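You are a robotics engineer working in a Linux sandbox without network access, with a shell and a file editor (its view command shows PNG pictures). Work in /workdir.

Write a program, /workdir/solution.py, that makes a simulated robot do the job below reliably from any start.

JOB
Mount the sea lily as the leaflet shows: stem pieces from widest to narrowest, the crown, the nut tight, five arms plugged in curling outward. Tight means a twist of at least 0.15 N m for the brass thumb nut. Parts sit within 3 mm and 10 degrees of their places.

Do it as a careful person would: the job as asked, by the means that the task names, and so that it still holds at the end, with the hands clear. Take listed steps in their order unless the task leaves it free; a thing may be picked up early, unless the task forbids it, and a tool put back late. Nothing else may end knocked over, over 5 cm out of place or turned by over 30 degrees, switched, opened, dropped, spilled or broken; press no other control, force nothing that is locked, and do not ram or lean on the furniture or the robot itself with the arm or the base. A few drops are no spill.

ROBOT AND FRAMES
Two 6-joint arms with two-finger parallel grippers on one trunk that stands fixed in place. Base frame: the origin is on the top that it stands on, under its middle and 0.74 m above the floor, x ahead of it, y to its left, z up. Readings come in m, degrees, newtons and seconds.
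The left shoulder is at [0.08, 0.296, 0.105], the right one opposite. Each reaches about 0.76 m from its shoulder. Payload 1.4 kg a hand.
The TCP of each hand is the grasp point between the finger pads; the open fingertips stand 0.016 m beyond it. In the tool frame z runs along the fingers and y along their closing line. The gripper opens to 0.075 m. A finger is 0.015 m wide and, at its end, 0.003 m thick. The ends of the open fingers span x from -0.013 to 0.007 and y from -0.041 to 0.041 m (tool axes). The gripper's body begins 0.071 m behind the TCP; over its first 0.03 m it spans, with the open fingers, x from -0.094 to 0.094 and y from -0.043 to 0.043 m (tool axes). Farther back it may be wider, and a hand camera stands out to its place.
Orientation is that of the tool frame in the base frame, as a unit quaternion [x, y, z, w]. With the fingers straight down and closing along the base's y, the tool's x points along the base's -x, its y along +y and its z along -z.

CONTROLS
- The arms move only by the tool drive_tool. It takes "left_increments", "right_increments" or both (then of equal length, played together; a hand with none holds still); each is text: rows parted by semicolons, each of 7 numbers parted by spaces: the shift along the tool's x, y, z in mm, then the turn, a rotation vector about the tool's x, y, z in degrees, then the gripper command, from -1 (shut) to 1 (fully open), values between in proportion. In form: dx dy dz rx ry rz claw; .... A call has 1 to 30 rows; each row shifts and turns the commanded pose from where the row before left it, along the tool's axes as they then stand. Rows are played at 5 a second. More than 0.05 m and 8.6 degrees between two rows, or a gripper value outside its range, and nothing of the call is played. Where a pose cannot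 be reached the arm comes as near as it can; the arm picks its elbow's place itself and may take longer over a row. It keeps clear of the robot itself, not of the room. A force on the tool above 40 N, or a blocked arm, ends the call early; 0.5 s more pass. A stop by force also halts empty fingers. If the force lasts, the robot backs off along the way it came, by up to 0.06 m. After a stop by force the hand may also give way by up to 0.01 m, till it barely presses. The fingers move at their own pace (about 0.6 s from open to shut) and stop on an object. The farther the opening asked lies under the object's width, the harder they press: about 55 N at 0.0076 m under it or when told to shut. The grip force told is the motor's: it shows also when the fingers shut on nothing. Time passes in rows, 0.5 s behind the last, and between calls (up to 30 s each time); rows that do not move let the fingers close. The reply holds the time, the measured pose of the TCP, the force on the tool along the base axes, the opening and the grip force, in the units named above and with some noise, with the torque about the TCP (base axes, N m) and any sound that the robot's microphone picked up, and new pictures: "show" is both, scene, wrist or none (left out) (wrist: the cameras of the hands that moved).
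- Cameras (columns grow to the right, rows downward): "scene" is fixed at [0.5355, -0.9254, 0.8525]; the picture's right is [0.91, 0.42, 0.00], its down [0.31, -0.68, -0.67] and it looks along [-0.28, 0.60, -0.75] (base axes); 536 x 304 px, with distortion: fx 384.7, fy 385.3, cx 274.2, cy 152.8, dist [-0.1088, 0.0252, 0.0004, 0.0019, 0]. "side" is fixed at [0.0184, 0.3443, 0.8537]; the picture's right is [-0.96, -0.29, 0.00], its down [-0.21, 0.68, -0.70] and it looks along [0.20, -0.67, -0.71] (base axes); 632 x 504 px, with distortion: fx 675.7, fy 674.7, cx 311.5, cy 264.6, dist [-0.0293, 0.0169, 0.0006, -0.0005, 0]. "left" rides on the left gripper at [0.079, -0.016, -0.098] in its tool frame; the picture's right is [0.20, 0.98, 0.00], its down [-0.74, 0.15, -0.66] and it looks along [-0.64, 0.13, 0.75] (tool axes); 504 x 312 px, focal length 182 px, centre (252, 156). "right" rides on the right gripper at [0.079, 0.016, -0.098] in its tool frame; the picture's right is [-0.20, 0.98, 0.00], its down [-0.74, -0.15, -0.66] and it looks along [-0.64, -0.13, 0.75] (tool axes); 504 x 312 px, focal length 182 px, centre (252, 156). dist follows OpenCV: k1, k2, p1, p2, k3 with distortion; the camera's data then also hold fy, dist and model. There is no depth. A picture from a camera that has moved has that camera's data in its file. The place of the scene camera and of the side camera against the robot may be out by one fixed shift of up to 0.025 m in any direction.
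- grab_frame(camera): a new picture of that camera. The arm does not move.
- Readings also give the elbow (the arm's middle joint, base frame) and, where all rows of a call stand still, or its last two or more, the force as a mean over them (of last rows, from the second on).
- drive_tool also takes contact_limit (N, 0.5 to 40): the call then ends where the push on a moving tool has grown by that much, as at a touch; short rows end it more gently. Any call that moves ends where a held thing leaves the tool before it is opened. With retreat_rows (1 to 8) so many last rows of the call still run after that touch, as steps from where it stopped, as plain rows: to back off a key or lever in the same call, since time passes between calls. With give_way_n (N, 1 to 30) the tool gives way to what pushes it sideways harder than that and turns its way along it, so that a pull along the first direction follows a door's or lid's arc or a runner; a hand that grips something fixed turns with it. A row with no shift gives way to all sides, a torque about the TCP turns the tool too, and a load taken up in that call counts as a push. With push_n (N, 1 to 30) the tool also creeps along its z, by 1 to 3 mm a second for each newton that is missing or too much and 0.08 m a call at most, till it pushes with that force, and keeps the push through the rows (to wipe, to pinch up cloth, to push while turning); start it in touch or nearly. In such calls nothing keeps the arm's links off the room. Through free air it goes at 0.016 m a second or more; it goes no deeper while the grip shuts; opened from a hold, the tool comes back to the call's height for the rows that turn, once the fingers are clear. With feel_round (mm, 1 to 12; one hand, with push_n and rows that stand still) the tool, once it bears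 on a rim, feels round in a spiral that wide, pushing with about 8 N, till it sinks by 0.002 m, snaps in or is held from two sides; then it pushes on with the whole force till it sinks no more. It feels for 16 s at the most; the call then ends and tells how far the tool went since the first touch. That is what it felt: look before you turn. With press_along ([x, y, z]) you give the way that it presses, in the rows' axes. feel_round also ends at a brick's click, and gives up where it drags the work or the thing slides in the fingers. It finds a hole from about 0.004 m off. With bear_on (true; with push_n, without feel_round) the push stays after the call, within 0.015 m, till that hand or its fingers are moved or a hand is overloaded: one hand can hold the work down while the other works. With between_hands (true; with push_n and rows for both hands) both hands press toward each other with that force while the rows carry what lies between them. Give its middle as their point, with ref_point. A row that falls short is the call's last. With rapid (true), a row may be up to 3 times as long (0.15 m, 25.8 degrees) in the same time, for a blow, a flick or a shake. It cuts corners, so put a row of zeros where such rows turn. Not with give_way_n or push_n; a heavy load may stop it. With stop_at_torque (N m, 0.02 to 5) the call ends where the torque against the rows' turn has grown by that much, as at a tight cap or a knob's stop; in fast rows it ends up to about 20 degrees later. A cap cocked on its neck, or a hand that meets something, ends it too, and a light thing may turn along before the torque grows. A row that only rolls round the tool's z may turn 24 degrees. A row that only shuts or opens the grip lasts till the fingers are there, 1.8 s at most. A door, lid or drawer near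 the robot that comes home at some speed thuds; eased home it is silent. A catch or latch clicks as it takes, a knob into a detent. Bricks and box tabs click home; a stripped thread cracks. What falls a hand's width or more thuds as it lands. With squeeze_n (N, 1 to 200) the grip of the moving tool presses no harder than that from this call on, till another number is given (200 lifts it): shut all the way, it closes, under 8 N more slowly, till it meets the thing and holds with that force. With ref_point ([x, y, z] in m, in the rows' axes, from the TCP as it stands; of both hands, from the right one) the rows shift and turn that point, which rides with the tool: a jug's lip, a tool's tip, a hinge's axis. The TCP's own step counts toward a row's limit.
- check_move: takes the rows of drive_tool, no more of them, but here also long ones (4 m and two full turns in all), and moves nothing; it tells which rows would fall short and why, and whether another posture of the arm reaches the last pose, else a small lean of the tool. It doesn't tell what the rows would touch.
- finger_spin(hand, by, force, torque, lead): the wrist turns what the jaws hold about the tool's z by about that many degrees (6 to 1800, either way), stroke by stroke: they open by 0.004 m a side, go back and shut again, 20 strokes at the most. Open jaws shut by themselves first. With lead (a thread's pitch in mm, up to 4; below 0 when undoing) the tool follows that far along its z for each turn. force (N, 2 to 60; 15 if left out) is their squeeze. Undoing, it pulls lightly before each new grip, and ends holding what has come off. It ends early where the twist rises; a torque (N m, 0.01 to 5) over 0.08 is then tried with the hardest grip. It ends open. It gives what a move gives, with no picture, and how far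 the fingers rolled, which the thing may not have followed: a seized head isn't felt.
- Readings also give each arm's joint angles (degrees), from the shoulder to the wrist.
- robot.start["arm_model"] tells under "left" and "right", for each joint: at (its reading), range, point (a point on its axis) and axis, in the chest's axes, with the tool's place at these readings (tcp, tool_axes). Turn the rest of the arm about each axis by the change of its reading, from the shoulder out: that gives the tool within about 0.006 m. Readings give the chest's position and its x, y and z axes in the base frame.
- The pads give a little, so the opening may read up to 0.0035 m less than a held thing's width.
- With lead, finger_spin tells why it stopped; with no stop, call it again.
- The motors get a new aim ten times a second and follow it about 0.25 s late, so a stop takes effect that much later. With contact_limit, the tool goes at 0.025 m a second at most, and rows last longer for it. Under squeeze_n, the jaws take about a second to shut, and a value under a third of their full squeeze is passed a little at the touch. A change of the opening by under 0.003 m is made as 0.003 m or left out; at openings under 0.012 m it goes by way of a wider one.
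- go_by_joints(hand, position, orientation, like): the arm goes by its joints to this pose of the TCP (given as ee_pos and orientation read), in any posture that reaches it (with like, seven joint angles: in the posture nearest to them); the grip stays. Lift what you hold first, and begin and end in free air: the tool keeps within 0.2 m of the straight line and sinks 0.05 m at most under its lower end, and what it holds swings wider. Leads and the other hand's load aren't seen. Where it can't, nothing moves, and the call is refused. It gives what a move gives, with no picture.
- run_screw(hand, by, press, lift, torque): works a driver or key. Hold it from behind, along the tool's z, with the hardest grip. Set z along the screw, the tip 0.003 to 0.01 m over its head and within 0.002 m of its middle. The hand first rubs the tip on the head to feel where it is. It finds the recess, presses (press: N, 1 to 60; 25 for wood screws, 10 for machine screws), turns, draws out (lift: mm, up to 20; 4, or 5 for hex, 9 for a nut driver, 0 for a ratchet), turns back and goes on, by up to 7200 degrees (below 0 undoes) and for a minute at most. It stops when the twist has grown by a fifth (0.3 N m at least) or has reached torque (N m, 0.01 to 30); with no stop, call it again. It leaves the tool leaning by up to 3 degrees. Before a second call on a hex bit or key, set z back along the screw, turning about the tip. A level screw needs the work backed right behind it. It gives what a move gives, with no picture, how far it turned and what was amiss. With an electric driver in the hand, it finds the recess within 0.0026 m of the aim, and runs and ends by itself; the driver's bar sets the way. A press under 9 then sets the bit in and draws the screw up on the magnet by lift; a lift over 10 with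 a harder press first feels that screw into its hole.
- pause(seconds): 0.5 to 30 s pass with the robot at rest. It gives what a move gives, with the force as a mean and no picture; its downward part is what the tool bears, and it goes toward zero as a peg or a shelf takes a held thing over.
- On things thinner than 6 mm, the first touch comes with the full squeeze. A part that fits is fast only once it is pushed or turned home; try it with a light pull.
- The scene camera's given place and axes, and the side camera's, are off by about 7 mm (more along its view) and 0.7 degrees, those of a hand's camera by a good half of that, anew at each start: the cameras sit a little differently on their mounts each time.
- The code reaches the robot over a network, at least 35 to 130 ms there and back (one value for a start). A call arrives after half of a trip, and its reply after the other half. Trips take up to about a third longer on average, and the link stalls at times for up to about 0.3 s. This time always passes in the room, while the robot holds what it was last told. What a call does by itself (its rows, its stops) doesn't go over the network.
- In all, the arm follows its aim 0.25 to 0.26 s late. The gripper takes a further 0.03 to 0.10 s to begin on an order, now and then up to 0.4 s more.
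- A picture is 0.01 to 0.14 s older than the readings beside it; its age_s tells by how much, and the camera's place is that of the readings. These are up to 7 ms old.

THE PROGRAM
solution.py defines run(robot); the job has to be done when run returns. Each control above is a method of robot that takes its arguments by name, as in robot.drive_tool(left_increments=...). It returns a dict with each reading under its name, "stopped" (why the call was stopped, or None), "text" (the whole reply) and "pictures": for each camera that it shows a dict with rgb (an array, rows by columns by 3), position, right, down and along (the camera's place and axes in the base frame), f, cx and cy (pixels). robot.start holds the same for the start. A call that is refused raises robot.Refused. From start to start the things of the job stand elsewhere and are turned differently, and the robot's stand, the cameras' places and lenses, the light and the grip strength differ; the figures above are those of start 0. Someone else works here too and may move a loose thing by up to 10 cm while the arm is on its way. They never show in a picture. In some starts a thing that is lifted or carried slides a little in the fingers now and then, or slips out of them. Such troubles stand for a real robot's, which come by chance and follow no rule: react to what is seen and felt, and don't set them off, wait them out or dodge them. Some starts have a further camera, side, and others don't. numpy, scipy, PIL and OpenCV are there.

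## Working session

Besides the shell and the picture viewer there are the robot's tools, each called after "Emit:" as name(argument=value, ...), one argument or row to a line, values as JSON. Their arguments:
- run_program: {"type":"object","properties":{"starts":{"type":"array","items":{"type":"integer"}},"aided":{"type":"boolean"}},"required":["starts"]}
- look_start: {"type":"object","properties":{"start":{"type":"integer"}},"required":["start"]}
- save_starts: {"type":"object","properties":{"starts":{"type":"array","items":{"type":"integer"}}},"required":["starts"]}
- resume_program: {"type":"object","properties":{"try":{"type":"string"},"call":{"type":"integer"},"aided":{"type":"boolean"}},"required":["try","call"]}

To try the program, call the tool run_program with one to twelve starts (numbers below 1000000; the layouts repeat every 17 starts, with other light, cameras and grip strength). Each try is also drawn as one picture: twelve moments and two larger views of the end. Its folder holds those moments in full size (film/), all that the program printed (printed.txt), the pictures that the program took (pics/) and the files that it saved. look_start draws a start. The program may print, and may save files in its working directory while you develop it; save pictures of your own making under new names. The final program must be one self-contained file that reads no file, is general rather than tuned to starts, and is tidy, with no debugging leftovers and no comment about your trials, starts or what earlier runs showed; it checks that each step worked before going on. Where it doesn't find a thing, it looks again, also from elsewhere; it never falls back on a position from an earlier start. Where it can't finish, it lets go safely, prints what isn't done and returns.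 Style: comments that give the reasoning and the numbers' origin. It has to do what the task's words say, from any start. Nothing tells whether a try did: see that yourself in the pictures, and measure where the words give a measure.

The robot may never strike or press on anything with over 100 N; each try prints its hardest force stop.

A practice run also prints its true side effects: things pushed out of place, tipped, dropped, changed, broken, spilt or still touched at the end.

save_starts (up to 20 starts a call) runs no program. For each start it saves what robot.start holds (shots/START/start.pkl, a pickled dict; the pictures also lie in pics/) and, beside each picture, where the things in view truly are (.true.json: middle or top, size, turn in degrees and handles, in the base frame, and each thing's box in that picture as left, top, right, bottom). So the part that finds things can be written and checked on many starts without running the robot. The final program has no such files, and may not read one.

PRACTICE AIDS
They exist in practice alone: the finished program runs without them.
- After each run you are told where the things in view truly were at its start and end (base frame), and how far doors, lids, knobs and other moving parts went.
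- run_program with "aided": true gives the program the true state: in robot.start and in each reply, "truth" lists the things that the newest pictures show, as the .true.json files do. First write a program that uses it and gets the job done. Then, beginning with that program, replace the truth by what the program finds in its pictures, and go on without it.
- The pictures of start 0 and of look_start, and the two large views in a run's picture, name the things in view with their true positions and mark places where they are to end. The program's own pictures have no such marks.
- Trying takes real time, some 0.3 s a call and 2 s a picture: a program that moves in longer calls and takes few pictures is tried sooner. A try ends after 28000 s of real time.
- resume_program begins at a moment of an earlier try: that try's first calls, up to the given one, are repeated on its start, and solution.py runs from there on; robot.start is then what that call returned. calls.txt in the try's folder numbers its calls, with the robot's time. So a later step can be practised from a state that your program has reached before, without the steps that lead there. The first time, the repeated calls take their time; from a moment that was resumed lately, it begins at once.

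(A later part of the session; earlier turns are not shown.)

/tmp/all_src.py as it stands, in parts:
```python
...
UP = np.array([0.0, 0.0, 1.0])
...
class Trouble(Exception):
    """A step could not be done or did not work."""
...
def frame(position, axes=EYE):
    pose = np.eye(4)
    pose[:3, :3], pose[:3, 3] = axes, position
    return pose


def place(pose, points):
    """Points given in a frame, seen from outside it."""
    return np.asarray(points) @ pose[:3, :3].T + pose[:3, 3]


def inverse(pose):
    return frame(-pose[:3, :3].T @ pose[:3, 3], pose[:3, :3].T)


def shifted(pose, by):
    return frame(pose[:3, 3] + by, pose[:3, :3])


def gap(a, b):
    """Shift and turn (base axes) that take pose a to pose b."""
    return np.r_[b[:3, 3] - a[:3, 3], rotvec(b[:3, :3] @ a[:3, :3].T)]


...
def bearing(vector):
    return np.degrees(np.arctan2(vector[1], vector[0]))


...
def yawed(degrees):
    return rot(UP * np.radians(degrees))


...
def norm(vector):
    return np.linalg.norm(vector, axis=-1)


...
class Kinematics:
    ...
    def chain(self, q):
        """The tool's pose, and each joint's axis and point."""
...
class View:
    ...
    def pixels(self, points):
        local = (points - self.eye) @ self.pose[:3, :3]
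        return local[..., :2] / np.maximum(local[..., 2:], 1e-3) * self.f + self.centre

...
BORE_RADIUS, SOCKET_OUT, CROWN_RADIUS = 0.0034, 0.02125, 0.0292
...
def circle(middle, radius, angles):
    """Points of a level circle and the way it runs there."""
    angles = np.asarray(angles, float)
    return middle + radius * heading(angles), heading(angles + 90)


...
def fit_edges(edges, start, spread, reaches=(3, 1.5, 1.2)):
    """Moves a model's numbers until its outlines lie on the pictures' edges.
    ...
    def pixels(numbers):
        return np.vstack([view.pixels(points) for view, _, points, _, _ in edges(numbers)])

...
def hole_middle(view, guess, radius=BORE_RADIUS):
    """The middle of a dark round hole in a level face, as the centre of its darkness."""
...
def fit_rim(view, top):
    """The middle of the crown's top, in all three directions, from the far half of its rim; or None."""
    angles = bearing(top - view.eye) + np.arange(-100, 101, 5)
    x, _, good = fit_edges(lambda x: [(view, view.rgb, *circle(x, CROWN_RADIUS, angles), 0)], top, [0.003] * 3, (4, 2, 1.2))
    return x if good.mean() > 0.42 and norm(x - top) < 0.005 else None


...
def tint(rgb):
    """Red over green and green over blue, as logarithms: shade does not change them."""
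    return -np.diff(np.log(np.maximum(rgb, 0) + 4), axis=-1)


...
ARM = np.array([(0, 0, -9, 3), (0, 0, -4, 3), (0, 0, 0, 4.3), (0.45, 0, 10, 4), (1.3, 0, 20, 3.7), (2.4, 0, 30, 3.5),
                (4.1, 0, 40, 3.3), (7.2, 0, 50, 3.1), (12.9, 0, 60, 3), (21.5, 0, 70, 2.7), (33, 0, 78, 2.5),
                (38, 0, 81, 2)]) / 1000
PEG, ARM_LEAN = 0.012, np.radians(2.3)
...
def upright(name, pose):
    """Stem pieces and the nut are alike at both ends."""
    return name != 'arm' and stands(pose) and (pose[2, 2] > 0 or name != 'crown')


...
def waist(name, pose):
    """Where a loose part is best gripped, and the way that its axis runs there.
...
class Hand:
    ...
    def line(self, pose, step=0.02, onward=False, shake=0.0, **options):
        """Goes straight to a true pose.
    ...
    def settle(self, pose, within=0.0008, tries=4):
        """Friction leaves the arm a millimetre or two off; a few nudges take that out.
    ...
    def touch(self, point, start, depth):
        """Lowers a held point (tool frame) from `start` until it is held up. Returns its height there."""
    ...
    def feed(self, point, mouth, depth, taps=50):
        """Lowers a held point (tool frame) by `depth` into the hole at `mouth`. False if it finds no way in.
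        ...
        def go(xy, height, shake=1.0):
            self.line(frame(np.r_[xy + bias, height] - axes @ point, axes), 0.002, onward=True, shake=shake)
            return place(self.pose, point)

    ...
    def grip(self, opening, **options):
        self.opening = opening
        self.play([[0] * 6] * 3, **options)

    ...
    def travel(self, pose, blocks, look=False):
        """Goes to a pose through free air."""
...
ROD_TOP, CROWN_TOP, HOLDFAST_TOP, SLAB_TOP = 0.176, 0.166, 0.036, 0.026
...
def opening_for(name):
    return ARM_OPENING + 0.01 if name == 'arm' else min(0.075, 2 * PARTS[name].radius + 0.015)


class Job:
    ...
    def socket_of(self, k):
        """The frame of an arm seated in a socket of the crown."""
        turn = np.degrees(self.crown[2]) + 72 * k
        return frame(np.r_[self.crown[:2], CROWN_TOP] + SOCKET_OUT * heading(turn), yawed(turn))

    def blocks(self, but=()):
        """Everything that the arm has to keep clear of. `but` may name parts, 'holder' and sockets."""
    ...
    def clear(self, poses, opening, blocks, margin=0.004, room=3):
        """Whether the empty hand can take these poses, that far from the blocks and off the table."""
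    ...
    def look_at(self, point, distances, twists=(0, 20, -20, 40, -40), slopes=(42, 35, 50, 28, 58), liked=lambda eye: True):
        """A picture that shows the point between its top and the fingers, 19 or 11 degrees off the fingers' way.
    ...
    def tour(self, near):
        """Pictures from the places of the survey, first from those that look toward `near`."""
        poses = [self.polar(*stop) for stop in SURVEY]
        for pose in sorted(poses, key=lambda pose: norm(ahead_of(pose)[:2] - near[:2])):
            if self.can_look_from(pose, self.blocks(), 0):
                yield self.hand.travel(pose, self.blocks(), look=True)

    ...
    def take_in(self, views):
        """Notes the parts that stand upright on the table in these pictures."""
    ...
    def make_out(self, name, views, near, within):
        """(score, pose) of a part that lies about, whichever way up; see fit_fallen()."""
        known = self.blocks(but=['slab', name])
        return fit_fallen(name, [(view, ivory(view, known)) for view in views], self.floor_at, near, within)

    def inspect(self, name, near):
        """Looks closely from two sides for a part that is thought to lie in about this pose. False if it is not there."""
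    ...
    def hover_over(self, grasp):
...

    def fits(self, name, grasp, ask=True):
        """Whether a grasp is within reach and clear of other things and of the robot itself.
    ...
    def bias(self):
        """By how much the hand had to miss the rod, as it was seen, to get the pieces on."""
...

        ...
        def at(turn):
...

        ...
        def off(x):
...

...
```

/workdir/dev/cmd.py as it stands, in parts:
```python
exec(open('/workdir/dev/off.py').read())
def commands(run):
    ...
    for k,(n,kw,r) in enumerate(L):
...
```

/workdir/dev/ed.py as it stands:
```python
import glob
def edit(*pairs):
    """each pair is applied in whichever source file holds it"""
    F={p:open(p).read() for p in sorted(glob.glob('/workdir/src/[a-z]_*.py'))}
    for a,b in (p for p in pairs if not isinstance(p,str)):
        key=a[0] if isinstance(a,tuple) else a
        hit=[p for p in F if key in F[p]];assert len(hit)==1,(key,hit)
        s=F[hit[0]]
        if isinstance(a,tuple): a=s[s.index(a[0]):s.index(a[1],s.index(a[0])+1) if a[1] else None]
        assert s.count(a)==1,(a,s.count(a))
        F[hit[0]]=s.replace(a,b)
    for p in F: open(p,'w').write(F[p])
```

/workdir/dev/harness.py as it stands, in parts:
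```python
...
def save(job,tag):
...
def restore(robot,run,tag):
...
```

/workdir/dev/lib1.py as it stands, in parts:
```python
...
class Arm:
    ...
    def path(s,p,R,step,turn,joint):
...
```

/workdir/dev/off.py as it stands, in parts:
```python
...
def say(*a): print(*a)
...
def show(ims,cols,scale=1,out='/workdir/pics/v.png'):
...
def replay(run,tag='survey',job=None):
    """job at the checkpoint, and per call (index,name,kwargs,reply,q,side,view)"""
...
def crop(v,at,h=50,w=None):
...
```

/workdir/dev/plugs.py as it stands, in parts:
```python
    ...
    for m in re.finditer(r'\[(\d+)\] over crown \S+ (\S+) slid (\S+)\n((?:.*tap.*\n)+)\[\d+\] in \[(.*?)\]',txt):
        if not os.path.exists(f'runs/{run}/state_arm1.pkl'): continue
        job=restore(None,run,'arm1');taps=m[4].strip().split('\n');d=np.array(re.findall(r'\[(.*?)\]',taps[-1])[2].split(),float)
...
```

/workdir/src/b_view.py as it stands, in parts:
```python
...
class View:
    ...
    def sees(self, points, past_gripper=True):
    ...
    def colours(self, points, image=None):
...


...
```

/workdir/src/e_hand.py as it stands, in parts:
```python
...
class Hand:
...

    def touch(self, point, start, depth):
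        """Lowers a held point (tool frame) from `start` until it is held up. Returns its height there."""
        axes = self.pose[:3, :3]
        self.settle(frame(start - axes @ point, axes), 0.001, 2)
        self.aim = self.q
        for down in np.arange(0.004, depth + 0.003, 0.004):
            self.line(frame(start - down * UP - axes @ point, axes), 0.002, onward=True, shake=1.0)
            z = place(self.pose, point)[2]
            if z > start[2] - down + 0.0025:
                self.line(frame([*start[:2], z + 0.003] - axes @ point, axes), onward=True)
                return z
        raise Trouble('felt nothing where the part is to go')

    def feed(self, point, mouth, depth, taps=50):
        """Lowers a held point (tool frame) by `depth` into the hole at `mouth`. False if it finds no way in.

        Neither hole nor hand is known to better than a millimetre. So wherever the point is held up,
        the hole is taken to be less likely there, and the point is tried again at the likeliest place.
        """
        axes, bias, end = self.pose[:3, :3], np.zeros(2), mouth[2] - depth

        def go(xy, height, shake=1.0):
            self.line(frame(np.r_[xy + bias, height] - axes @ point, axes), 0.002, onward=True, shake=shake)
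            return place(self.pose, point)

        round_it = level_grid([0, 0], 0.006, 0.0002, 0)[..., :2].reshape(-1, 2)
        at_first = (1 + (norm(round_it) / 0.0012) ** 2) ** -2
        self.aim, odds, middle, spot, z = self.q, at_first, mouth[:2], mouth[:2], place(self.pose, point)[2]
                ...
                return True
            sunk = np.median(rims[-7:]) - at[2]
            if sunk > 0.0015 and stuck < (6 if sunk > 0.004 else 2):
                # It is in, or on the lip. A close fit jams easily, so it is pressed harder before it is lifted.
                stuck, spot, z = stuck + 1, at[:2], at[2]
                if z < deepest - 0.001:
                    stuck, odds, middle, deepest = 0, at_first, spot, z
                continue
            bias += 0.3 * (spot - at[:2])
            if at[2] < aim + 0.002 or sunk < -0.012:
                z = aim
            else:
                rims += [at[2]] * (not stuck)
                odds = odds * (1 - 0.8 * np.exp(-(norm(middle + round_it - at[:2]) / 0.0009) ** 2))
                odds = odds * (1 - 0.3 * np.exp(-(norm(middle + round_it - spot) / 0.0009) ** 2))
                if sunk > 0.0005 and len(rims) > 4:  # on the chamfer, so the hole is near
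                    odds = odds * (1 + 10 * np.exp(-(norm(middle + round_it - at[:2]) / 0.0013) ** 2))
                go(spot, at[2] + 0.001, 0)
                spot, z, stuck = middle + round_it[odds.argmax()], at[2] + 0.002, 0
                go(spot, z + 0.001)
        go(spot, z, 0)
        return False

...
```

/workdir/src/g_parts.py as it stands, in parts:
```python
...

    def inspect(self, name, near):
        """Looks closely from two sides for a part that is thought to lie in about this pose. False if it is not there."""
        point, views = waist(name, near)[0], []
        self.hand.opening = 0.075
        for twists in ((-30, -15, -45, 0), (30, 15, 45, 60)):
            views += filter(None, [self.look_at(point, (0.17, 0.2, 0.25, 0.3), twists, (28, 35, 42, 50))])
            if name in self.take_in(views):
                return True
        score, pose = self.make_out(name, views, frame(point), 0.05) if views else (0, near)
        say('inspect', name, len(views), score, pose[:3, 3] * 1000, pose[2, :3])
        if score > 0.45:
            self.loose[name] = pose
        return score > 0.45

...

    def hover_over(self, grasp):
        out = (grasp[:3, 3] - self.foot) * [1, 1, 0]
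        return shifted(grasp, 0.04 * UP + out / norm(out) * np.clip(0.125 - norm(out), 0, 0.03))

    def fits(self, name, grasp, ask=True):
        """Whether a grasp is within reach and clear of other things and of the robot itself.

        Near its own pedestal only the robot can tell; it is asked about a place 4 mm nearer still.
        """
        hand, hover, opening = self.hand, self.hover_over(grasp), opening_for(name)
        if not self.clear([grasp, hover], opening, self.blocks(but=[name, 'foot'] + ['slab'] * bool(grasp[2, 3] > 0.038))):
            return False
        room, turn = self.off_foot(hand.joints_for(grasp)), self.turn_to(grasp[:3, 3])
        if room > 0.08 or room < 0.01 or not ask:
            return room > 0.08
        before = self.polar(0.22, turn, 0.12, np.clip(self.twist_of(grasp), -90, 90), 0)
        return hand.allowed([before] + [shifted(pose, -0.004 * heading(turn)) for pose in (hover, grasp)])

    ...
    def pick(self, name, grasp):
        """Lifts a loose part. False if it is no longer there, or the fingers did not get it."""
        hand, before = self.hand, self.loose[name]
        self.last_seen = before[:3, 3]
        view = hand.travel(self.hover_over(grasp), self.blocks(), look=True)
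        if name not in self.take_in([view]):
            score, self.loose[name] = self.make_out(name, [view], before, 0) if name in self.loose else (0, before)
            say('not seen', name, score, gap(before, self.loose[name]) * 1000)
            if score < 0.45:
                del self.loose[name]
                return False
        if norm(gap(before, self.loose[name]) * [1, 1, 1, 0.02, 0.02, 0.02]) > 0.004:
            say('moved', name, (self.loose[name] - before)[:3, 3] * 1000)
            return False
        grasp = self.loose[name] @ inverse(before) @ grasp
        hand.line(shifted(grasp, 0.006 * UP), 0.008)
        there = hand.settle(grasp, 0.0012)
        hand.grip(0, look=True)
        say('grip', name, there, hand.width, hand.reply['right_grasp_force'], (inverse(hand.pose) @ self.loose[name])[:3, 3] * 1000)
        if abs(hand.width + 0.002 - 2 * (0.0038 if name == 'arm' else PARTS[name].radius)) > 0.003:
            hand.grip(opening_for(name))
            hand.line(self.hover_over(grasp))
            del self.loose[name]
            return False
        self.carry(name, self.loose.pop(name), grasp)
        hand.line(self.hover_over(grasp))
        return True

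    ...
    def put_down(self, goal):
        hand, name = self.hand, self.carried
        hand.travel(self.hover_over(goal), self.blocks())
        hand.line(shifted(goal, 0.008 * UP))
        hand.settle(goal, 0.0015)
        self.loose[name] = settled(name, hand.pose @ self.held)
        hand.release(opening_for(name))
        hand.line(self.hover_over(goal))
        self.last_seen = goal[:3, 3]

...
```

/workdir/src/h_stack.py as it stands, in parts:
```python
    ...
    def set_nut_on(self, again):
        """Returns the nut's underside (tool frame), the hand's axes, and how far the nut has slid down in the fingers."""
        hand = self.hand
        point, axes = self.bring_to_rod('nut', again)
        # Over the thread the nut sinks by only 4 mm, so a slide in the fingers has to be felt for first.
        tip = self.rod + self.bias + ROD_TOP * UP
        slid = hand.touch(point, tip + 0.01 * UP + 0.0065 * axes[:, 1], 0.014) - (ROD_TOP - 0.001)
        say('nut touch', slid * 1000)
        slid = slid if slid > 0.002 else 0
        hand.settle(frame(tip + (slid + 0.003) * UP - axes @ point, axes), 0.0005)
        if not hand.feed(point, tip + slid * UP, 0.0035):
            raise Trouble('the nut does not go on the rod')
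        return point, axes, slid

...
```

View /workdir/pics/v.png

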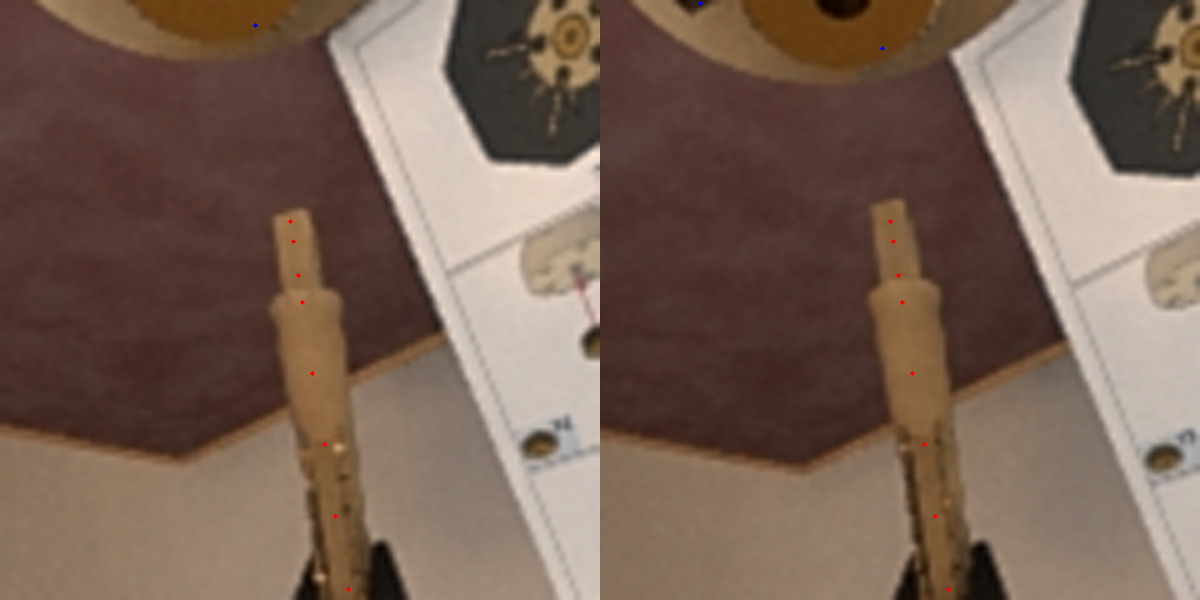

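```bash
cd /workdir && cat > /tmp/r.py <<'E'
exec(open('/workdir/dev/off.py').read())
ims=[]
for run,tag,idx in (('049_start54','trouble658',(449,478,480,483,488,495,664,829)),):
  job,O=replay(run,tag)
  for i in idx:
    i=next(j for j in range(i,i+9) if O[j] and O[j]['v'] is not None)
    v=O[i]['v'];P=place(O[i]['pose']@job.held,np.r_[[[0,0,-PEG]],ARM[:,:3]]);px=v.pixels(P);c=np.round(px[3]);h=65;S=3
    im=cv2.resize(np.clip(crop(v,c,h),0,255).astype(np.uint8),None,fx=S,fy=S,interpolation=cv2.INTER_CUBIC)
    for p in px: cv2.circle(im,tuple(np.int32((p-c+h+0.5)*S)),2,(255,0,0),-1)
    for k in job.plugged:
        for p in v.pixels(place(job.socket_of(k),ARM[2:,:3])): cv2.circle(im,tuple(np.int32(np.clip((p-c+h+0.5)*S,-99,999))),2,(0,0,255),-1)
    cv2.putText(im,str(i),(5,20),0,0.6,(255,255,0));ims.append(im)
show(ims,4)
E
python3 /tmp/r.py; python3 dev/cmd.py 049_start54:495:516
```

```text
049_start54
  495 15 true [ 380.1 -273.5  243.7] cmdz 243.3 cmd-read [0.2 0.9 2.3] [2 0 1]
  496 2 true [ 380.3 -280.6  235.7] cmdz 234.1 cmd-read [1.8 1.4 1. ] [2 0 1]
  497 6 true [ 382.3 -279.5  232.6] cmdz 231.6 cmd-read [1.1 1.4 1.5] [-1  1 -2]
  498 8 true [ 381.5 -280.2  228. ] cmdz 227.3 cmd-read [1.7 2.4 1.7] [0 0 0]
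  499 7 true [ 382.1 -279.6  225.9] cmdz 223.3 cmd-read [ 1.2  1.8 -0.1] [ 0 -1  1]
  500 7 true [ 383.5 -278.8  225.8] cmdz 219.4 cmd-read [-0.3  1.2 -3.9] [1 0 2]
  501 1 true [ 381.1 -278.9  228.8] cmdz 227.8 cmd-read [2.1 1.1 1.4] [-5  3 -6]
  502 6 true [ 377.7 -275.9  228.9] cmdz 227.7 cmd-read [2.3 1.5 1.3] [ 0  0 -1]
  503 6 true [ 376.5 -274.8  228.4] cmdz 227.6 cmd-read [2.8 1.5 1.7] [ 0  1 -1]
  504 6 true [ 378.  -274.7  228.3] cmdz 227.8 cmd-read [1.4 1.8 2. ] [1 0 1]
  505 6 true [ 377.4 -273.4  228.5] cmdz 228.2 cmd-read [1.  0.8 2.2] [-3  1 -4]
  506 9 true [ 377.1 -275.1  225.7] cmdz 222.3 cmd-read [ 0.8  0.5 -0.8] [ 1 -1  2]
  507 3 true [ 376.6 -275.1  227.1] cmdz 226.3 cmd-read [1.1 0.4 1.8] [ 0 -1  1]
  508 7 true [ 376.1 -275.4  229.1] cmdz 228.3 cmd-read [1.2 0.7 1.7] [ 1 -1  1]
  509 9 true [ 376.3 -275.5  225.5] cmdz 221.4 cmd-read [ 0.9  0.9 -1.6] [-3  2 -3]
  510 3 true [ 374.5 -274.7  227.6] cmdz 226.2 cmd-read [2.6 0.2 1.2] [-1  1 -2]
  511 7 true [ 374.6 -274.5  229.7] cmdz 228.2 cmd-read [2.3 1.  1. ] [-1  0 -1]
  512 9 true [ 376.1 -272.9  225.7] cmdz 221.2 cmd-read [ 0.7 -0.3 -1.9] [-1  1  0]
  513 3 true [ 374.5 -273.5  227.9] cmdz 226.3 cmd-read [ 2.2 -0.9  0.9] [ 0  1 -2]
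  514 7 true [ 374.3 -276.5  229.6] cmdz 228.3 cmd-read [2.6 0.7 1.3] [1 0 2]
  515 9 true [ 374.9 -275.3  225.6] cmdz 221.3 cmd-read [ 1.9 -0.4 -1.8] [0 0 0]
  516 3 true [ 373.9 -275.6  227.8] cmdz 226.4 cmd-read [ 3.1 -0.2  1.1] [-3  2 -5]
```

View /workdir/pics/v.png

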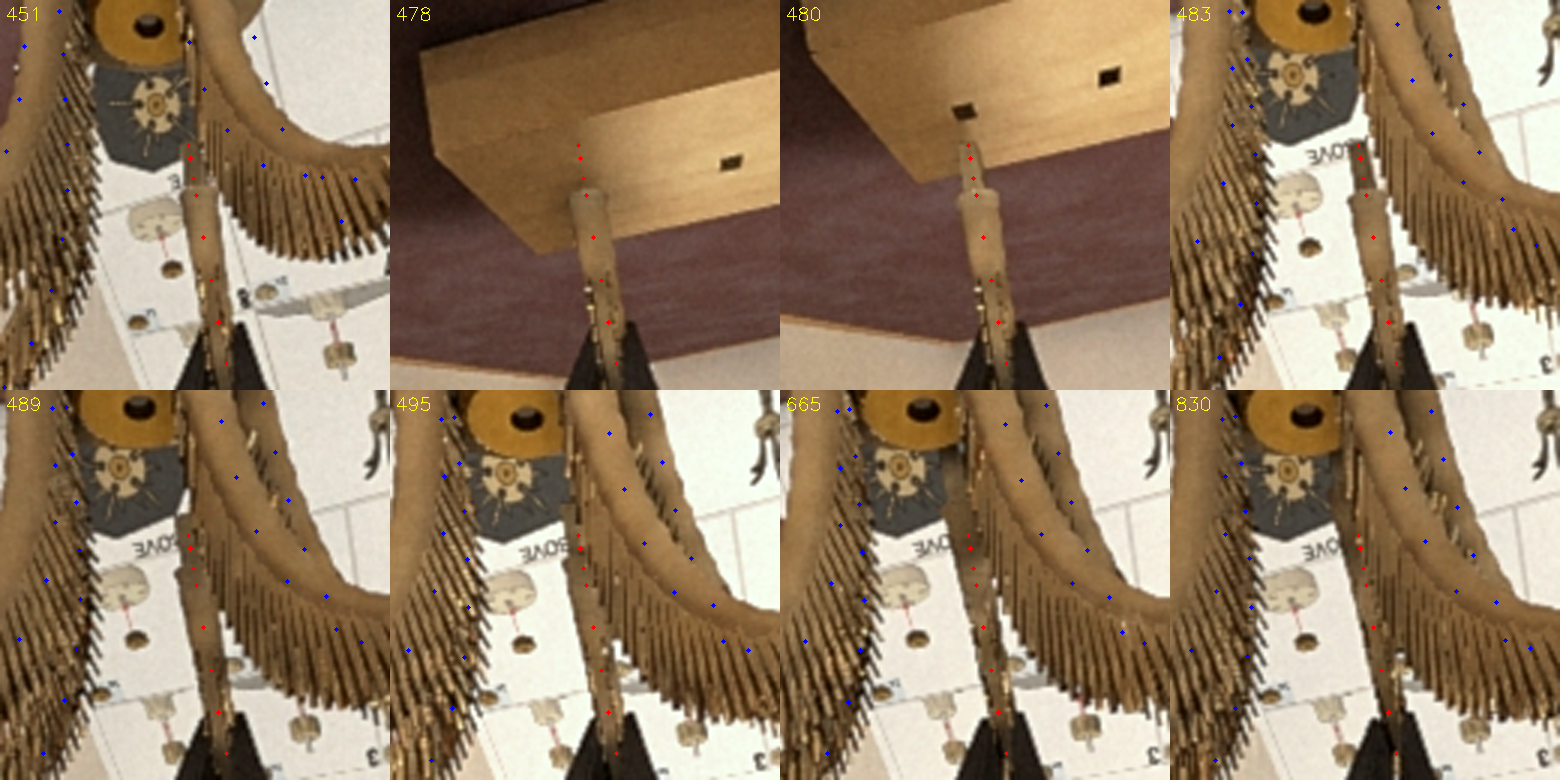

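```bash
cd /workdir && cat > /tmp/pl.py <<'E'
import re,glob,numpy as np
num=lambda l:[float(x) for x in re.findall(r'-?\d+\.?\d*(?:e[-+]\d+)?',l)]
M=[]
for d in sorted(glob.glob('runs/0[34]*')):
    try: L=open(d+'/more.txt').read().split('\n')
    except: continue
    cur=None
    for l in L:
        if 'over crown' in l: cur=[]
        elif cur is not None and ' tap ' in l: cur.append(num(l))
        elif cur is not None and ('] in ' in l or '] turned' in l or '] base' in l):
            T=np.array(cur);cur=None
            if len(T) and len(T)<50 and T[-1,7]<-5:
                miss=T[(T[:,7]>-1.5)]
                if len(miss): M.append(np.linalg.norm(miss[:,5:7]-T[-1,5:7],axis=1));print(d[5:],len(T),T[-1,5:7],np.sort(M[-1]).round(1)[:6]) if len(T)>6 else 0
print(len(M),np.histogram(np.concatenate(M),np.arange(0,5,0.4))[0])
E
python3 /tmp/pl.py; grep -c "no rim" runs/04[59]_*/printed.txt | tr '\n' ' ' | sed 's#runs/##g;s#/printed.txt##g'; sed -n 1,125p src/c_find.py
```

```text
034_start2 7 [ 0.12 -1.51] [1.4 2.1 2.3 2.4 2.6]
034_start4 11 [ 0.42 -1.7 ] [1.5 1.6 1.7 1.7 2.3 2.6]
035_start24 27 [-1.55 -2.55] [1.6 1.7 2.1 2.1 2.2 2.2]
043_start40 21 [1.93 2.09] [1.  1.7 1.8 2.1 2.3 2.4]
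049_start55 7 [-2.04 -0.71] [2.4 2.6 2.8 4.  4.1]
72 [ 5  4  5  7 18 30 28 22 26 12  9  3]
045_start34:0 045_start37:1 045_start44:0 045_start45:0 045_start46:0 045_start50:1 045_start51:0 045_start52:0 049_start53:0 049_start54:2 049_start55:1 049_start56:0 049_start57:0 049_start58:0 049_start59:0 049_start60:0 049_start64:0 049_start65:0 049_start66:0 049_start67:1 
# ---------------------------------------------------------------- finding things
# Sizes are in m and were measured from the hand camera's pictures.

TOPS = {'stem': 0.020, 'crown': 0.030, 'nut': 0.012}
BORE_RADIUS, SOCKET_OUT, CROWN_RADIUS = 0.0034, 0.02125, 0.0292


def pale(rgb):
    """Bright on ivory, brass and wood; at most half of that on the red top and the grey slab."""
    return np.maximum(rgb[..., 1] - 0.75 * rgb[..., 2], 1)


def circle(middle, radius, angles):
    """Points of a level circle and the way it runs there."""
    angles = np.asarray(angles, float)
    return middle + radius * heading(angles), heading(angles + 90)


def polygon(corners, count, margin=0.12):
    """Points on the sides of a polygon and the way it runs there."""
    sides = np.roll(corners, -1, 0) - corners
    share = np.linspace(margin, 1 - margin, count)[:, None, None]
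    return (corners + share * sides).reshape(-1, 3), np.tile(sides / norm(sides)[:, None], (count, 1))


def across(view, image, points, directions, steps):
    """Which way is left of an outline in the picture, and the image so many pixels that way."""
    at = view.pixels(points)
    along = view.pixels(points + 1e-4 * directions) - at
    left = np.c_[along[:, 1], -along[:, 0]] / norm(along)[:, None]
    return left, sample(image, at[:, None] + steps[:, None] * left[:, None])


def fit_edges(edges, start, spread, reaches=(3, 1.5, 1.2)):
    """Moves a model's numbers until its outlines lie on the pictures' edges.

    edges(x) lists (view, image, points, directions, sign); with a sign, the image has to get
    brighter (1) or darker (-1) toward the left of the outline. Returns the numbers, their
    standard errors and, for each point, whether an edge lies there.
    """
    x, spread = np.array(start, float), np.array(spread, float)

    def pixels(numbers):
        return np.vstack([view.pixels(points) for view, _, points, _, _ in edges(numbers)])

    for reach in reaches:
        steps = np.arange(-reach - 1, reach + 1.01, 0.25)
        normals, slopes = [], []
        for view, image, points, directions, sign in edges(x):
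            left, profiles = across(view, image, points, directions, steps)
            change = 4 * gaussian_filter1d(profiles, 2, 1, 1)
            normals.append(left)
            slopes.append((sign * change.mean(2) if sign else norm(change))[:, 3:-3] * view.sees(points, False)[:, None])
        normals, slopes, steps = np.vstack(normals), np.vstack(slopes), steps[3:-3]
        rows, peak = np.arange(len(slopes)), np.clip(slopes.argmax(1), 1, len(steps) - 2)
        a, b, c = (slopes[rows, peak + k] for k in (-1, 0, 1))
        found = (b > 2) & (b >= a) & (b >= c)
        offset = steps[peak] + 0.25 * np.clip(0.5 * (a - c) / np.minimum(a + c - 2 * b, -1e-9), -1, 1)
        here = pixels(x)
        jac = np.array([((pixels(x + 1e-5 * e) - here) * normals).sum(1) for e in np.eye(len(x))]).T / 1e-5
        step = np.zeros(len(x))
        for turn in range(8):
            weight = found / (1 + ((offset - jac @ step) / max(0.35, reach * 0.6 ** turn)) ** 2) ** 2 / 0.3 ** 2
            hess = jac.T @ (jac * weight[:, None]) + np.diag(spread ** -2)
            step = np.linalg.solve(hess, jac.T @ (weight * offset) + (start - x) / spread ** 2)
        x = x + step
    return x, np.sqrt(np.diag(np.linalg.inv(hess))), found & (np.abs(offset - jac @ step) < 0.7)


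def hole_middle(view, guess, radius=BORE_RADIUS):
    """The middle of a dark round hole in a level face, as the centre of its darkness."""
    image, middle = pale(view.rgb), np.array(guess, float)
    for _ in range(4):
        grid = level_grid(middle, 0.006, 0.0003, middle[2])
        out, shade = norm(grid - middle), view.colours(grid, image)[..., 0]
        face = np.median(shade[(out > radius + 0.0015) & (out < radius + 0.0026)])
        dark = np.clip((0.85 - shade / face) / 0.25, 0, 1) * (out < radius + 0.0013)
        if dark.sum() < 30:
            return None
        middle = (grid * dark[..., None]).sum((0, 1)) / dark.sum()
    return middle


Disc = namedtuple('Disc', 'kind top radius view')


def find_discs(view):
    """The stem pieces, crown and nut that stand on the table in this picture.

    Seen from above, each is a pale disc round a dark bore. Its far rim stands clear against the
    table and gives the radius; the near rim blends into its own side.
    """
    z, step = TOPS['stem'], 0.001
    image, height = pale(view.rgb), view.eye[2] - z
    reach = min(0.34, 2.0 * height)
    grid = level_grid(view.eye + 0.4 * reach * heading(bearing(view.pose[:3, 2])), reach, step, z)
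    shade = np.log(np.maximum(cv2.GaussianBlur(view.colours(grid, image)[..., 0], (0, 0), 0.8), 1))
    ring = (np.abs(np.hypot(*np.mgrid[-7:8, -7:8]) - 6) < 0.5).astype(np.uint8)
    depth = cv2.GaussianBlur(cv2.erode(shade, ring) - shade, (0, 0), 1)
    peaks = (depth > 0.12) & (depth == cv2.dilate(depth, np.ones((7, 7)))) & view.sees(grid, False)
    discs, radii = [], np.arange(0.0055, 0.036, 0.00025)
    for guess in grid[peaks & (norm((grid - view.eye)[..., :2]) < reach)]:
        middle = hole_middle(view, guess)
        if middle is None:
            continue
        spokes = heading(bearing(middle - view.eye) + np.linspace(-100, 100, 25))
        profiles = view.colours(middle + radii[:, None] * spokes[:, None], image)[..., 0]
        face = np.median(profiles[:, 1:6])
        rough = np.median(radii[(profiles < 0.68 * face).argmax(1)])
        fall = gaussian_filter1d(profiles, 3, 1, 1) * (np.abs(radii - rough) < 0.003)
        rims = radii[fall.argmin(1)]
        radius = np.median(rims)
        beyond = middle + (radius + 0.004) * spokes
        outside = view.colours(beyond)
        true_rim = ((np.abs(rims - radius) < 0.0007 + 0.04 * radius) & (pale(outside) < 0.66 * face)
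                    & (outside[:, 0] > 1.12 * outside[:, 1]) & view.sees(beyond, False))
        if not 0.007 < radius < 0.034 or true_rim.mean() < 0.6:
            continue
        colour, table = np.median(view.colours(middle + 0.0065 * spokes), 0), np.median(outside[true_rim], 0)
        brassy = colour[1] / (colour[2] + 1) > 1.5 * table[1] / (table[2] + 1)
        kind = 'crown' if radius > 0.024 else 'nut' if brassy else 'stem'
        top = view.slide(middle, TOPS[kind])
        discs.append(Disc(kind, top, rims[true_rim].mean() * (view.eye[2] - top[2]) / height, view))
    return discs
```

```bash
cd /workdir && cp -r src dev/src_old3 && cat > /tmp/e.py <<'E'
exec(open('/workdir/dev/ed.py').read())
edit(
(("    def touch(self","    def feed(self"),'''    def touch(self, point, start, depth):
        """Lowers a held point (tool frame) from `start` until it is held up. Returns its height there."""
        axes = self.pose[:3, :3]
        self.settle(frame(start - axes @ point, axes), 0.001, 2)
        self.aim, z = self.q, np.inf  # the joints' friction may swallow all of the first step
        for down in np.arange(0.004, depth + 0.007, 0.004):
            self.line(frame(start - down * UP - axes @ point, axes), 0.002, onward=True, shake=1.0)
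            before, z = z, place(self.pose, point)[2]
            if z > before - 0.0012:
                self.line(frame([*start[:2], z + 0.003] - axes @ point, axes), onward=True)
                return z
        raise Trouble('felt nothing where the part is to go')

'''),
("    def feed(self, point, mouth, depth, taps=50):","    def feed(self, point, mouth, depth, taps=45):"),
("axes, bias, end = self.pose[:3, :3], np.zeros(2), mouth[2] - depth","axes, bias, end = self.pose[:3, :3], np.zeros(3), mouth[2] - depth"),
("frame(np.r_[xy + bias, height] - axes @ point, axes)","frame(np.r_[xy, height] + bias - axes @ point, axes)"),
("            bias += 0.3 * (spot - at[:2])","            bias[:2] += 0.3 * (spot - at[:2])"),
("np.exp(-(norm(middle + round_it - at[:2]) / 0.0009) ** 2))","np.exp(-(norm(middle + round_it - at[:2]) / 0.0012) ** 2))"),
("                go(spot, z + 0.001)\n","                bias[2] -= max(0, go(spot, z + 0.001)[2] - z - 0.002)  # over many taps the command creeps\n"),
(("    def inspect(self","        score, pose = self.make_out(name, views, frame(point)"),'''    def inspect(self, name, near):
        """Looks closely from two sides for a part that is thought to lie in about this pose. False if it is not there."""
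        point, views = waist(name, near)[0], []
        self.hand.opening = 0.075
        sides = (self.look_at(point, (0.17, 0.2, 0.25, 0.3), twists, (28, 35, 42, 50))
                 for twists in ((-30, -15, -45, 0), (30, 15, 45, 60)))
        for view in islice((view for view in chain(sides, self.tour(point)) if view is not None and view.sees(point)), 2):
            views.append(view)
            if name in self.take_in(views):
                return True
'''),
(("    def hover_over(self","    def fits(self"),'''    def way_down(self, grasp):
        """Two poses on the way to a grasp.

        Near its pedestal the hand comes from farther out, but lines up while the fingertips are still over the part.
        """
        out = (grasp[:3, 3] - self.foot) * [1, 1, 0]
        out *= np.clip(0.125 - norm(out), 0, 0.03) / norm(out)
        ahead = out - grasp[:3, 1] * (out @ grasp[:3, 1])
        return shifted(grasp, 0.04 * UP + out), shifted(grasp, 0.022 * UP + 0.5 * ahead)

    def rise_from(self, grasp):
        for pose in self.way_down(grasp)[::-1]:
            self.hand.line(pose)

'''),
("hand, hover, opening = self.hand, self.hover_over(grasp), opening_for(name)","hand, way = self.hand, [*self.way_down(grasp), grasp]"),
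("self.clear([grasp, hover], opening, self.blocks(","self.clear(way[::-1], opening_for(name), self.blocks("),
("for pose in (hover, grasp)])","for pose in way])"),
(("        view = hand.travel(self.hover_over(grasp)","        there = hand.settle(grasp, 0.0012)"),'''        view = hand.travel(self.way_down(grasp)[0], self.blocks(), look=True)
        measured = name in self.take_in([view])
        if not measured:
            score, self.loose[name] = self.make_out(name, [view], before, 0) if name in self.loose else (0, before)
            say('not seen', name, score, gap(before, self.loose[name]) * 1000)
            if score < 0.45:
                del self.loose[name]
                return False
        if norm(gap(before, self.loose[name]) * [1, 1, 1, 0.02, 0.02, 0.02]) > 0.004:
            say('moved', name, (self.loose[name] - before)[:3, 3] * 1000)
            if not measured and upright(name, before):
                self.inspect(name, self.loose[name])
            return False
        if not measured and upright(name, before):  # its bore has told its place better than its outline does
            self.loose[name] = before
        grasp = self.loose[name] @ inverse(before) @ grasp
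        hand.line(self.way_down(grasp)[1], 0.008)
        hand.line(shifted(grasp, 0.006 * UP), 0.008)
'''),
('''            hand.grip(opening_for(name))
            hand.line(self.hover_over(grasp))''','''            hand.grip(opening_for(name))
            self.rise_from(grasp)'''),
("        hand.line(self.hover_over(grasp))\n        return True","        self.rise_from(grasp)\n        return True"),
('''        hand, name = self.hand, self.carried
        hand.travel(self.hover_over(goal), self.blocks())
''','''        hand, name, (high, low) = self.hand, self.carried, self.way_down(goal)
        hand.travel(high, self.blocks())
        hand.line(low)
'''),
("        hand.line(self.hover_over(goal))\n","        self.rise_from(goal)\n"),
("slid = slid if slid > 0.002 else 0","slid = slid if abs(slid) > 0.002 else 0"),
)
E
python3 /tmp/e.py; grep -n "hover_over" src/*.py; grep -n "def sees" -A12 src/b_view.py; cat > /tmp/r.py <<'E'
exec(open('/workdir/dev/off.py').read())
import re
ims=[]
for d in sorted(glob.glob('/workdir/runs/04[59]_*')):
    run=d.split('/')[-1];P=open(d+'/printed.txt').read()
    for m in re.finditer(r'\[(\d+) \d+\] no rim',P):
        i=int(m[1]);job,O=replay(run,'arm4');v=O[i]['v'];top=np.r_[job.crown[:2],CROWN_TOP]
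        angles = bearing(top - v.eye) + np.arange(-100, 101, 5)
        x, _, good = fit_edges(lambda x: [(v, v.rgb, *circle(x, CROWN_RADIUS, angles), 0)], top, [0.003] * 3, (4, 2, 1.2))
        ring=circle(top+0.012*UP,0.007,np.arange(0,360,30))[0]
        print(run,i,(x-top)*1000,good.mean(),np.sort(tint(v.colours(ring))[:,1]),tint(v.colours(circle(top,0.027,angles)[0]))[:,1].max())
        im=cv2.resize(np.clip(v.rgb[:160,130:400],0,255).astype(np.uint8),None,fx=2,fy=2)
        for p,g in zip(v.pixels(circle(x,CROWN_RADIUS,angles)[0]),good): cv2.circle(im,tuple(np.int32((p-[130,0]+.5)*2)),1,(0,255,0) if g else (255,0,0),-1)
        ims.append(im)
show(ims,3)
E
python3 /tmp/r.py
```

```text
43:    def sees(self, points, past_gripper=True):
44-        size = np.array(self.free.shape[::-1])
45-        at = self.pixels(points)
46-        inside = ((at > 2) & (at < size - 3)).all(-1)
47-        if not past_gripper:
48-            return inside
49-        at = np.clip(at, 0, size - 1).astype(int)
50-        return inside & self.free[at[..., 1], at[..., 0]]
51-
52-    def colours(self, points, image=None):
53-        return sample(self.rgb if image is None else image, self.pixels(points))
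54-
55-
045_start37 444 [ 3.77  2.19 -1.13] 0.4634146341463415 [-0.    0.03  0.04  0.05  0.11  0.26  0.29  0.34  0.63  1.04  1.04  1.06] 0.5057919
045_start50 740 [ 0.65 -0.21 -2.18] 0.4146341463414634 [0.26 0.27 0.28 0.91 0.94 0.95 0.95 0.95 0.98 0.98 0.99 1.  ] 0.49544072
049_start54 483 [ 3.19  0.26 -2.69] 0.36585365853658536 [0.45 0.7  0.74 0.83 0.85 0.91 0.97 0.97 1.   1.03 1.06 1.08] 0.7114482
049_start54 489 [ 2.87  0.59 -1.93] 0.4146341463414634 [0.41 0.48 0.78 0.8  0.87 0.89 0.94 0.95 0.96 1.01 1.05 1.18] 0.5830045
049_start55 519 [-4.92 -2.98  3.27] 0.5609756097560976 [0.46 0.59 0.68 0.78 0.95 0.98 1.   1.01 1.04 1.04 1.09 1.11] 0.5727105
049_start67 754 [ 0.8   0.84 -1.25] 0.34146341463414637 [0.51 0.52 0.59 0.72 0.8  0.8  0.89 0.9  1.02 1.02 1.05 1.07] 0.6578443
```

View /workdir/pics/v.png

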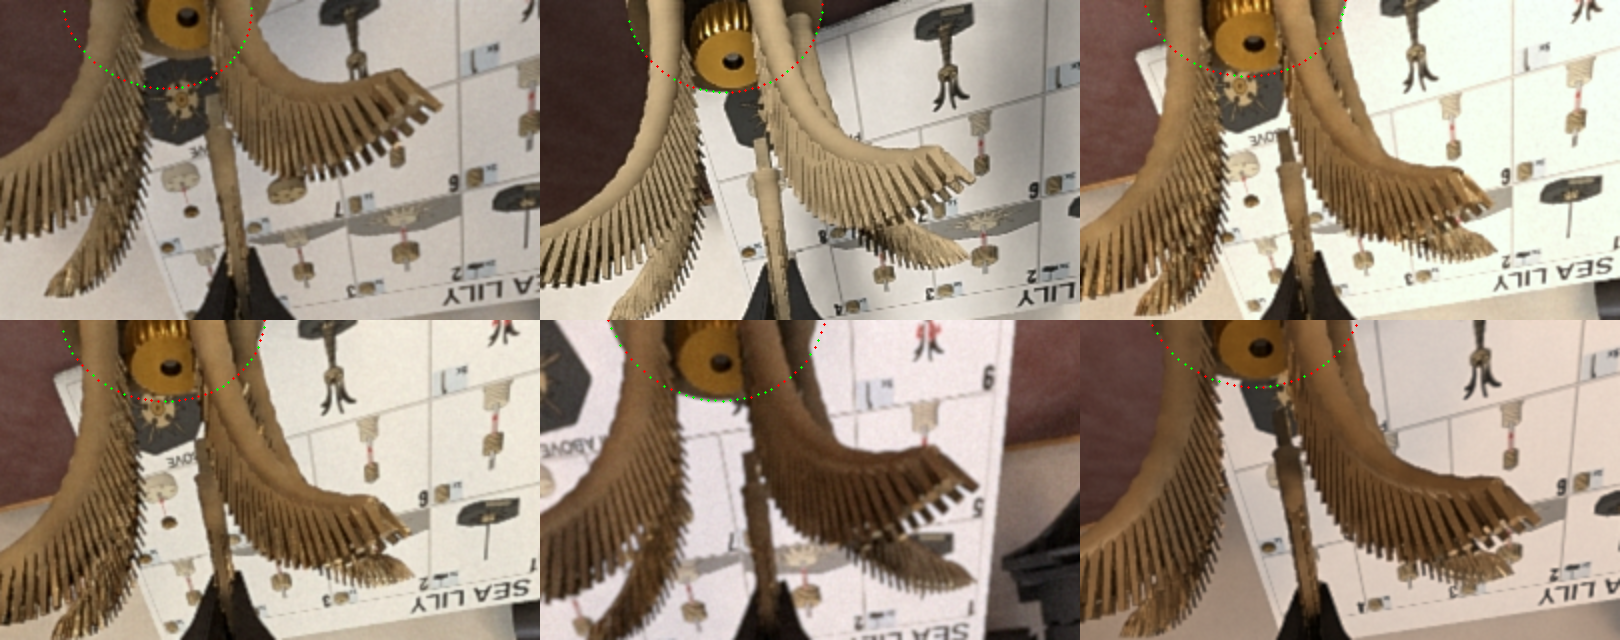

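```bash
cd /workdir && cat > /tmp/r.py <<'E'
exec(open('/workdir/dev/off.py').read())
import re
from multiprocessing import Pool
num=lambda l:[float(x) for x in re.findall(r'-?\d+\.?\d*(?:e[-+]\d+)?',l)]
def one(d):
    run=d.split('/')[-1];R=[]
    if not os.path.exists(d+'/state_arm1.pkl'): return R
    _,O=replay(run,'survey');tag=None;cur=None
    for l in open(d+'/more.txt'):
        if '] saved arm' in l: tag=l.split()[-1]
        elif '] crown' in l or '] base' in l: tag=None
        elif 'over crown' in l and tag: cur=dict(i=int(num(l)[0]),slid=num(l)[3],tag=tag,n=0)
        elif cur and ' tap ' in l: cur['n']+=1;cur['last']=np.array(num(l)[5:7])
        elif cur and '] in ' in l:
            job=restore(None,run,cur['tag']);v=next(O[j]['v'] for j in range(cur['i'],0,-1) if O[j] and O[j]['v'] is not None)
            top=np.r_[job.crown[:2],CROWN_TOP];m=fit_rim(v,top);h=hole_middle(v,top+0.012*UP,0.003)
            if m is not None and cur['n']<50:
                Y=yawed(bearing(top-v.eye));fin=(np.r_[cur['last'],0]+(m-top)*1000*[.35,.35,0])@Y
                br=0 if h is None else np.median(tint(v.colours(circle(h,0.007,np.arange(0,360,30))[0]))[:,1])
                R.append([int(run[9:]),int(cur['tag'][3]),cur['n'],cur['slid']+(m-top)[2]*1000,*fin[:2],*((m-top)@Y*1000),*(([np.nan]*2) if h is None else ((h-top)@Y*1000)[:2]),br])
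            cur=None
    return R
R=np.array(sum(Pool(6).map(one,sorted(glob.glob('/workdir/runs/04[59]_*'))),[]));np.save('/tmp/R.npy',R)
print(len(R),np.isnan(R[:,9]).sum());print(R[np.isnan(R[:,9])|(R[:,11]<0.8)|(abs(R[:,9])>4)])
G=R[~np.isnan(R[:,9])];print('mean',G[:,3:].mean(0));print('sd',G[:,3:].std(0));print(np.corrcoef(G[:,3:].T)[:3])
E
python3 /tmp/r.py
```

```text
65 0
[]
mean [ 0.43 -0.13 -0.09  0.12 -0.3  -1.17 -0.92 -0.2   0.98]
sd [2.56 0.72 0.64 0.73 0.52 0.78 0.74 0.64 0.07]
[[ 1.    0.11 -0.17 -0.16 -0.03  0.37  0.38 -0.04 -0.01]
 [ 0.11  1.    0.04  0.41 -0.17 -0.09  0.19 -0.19 -0.23]
 [-0.17  0.04  1.    0.15  0.56  0.09  0.15  0.47 -0.19]]
```

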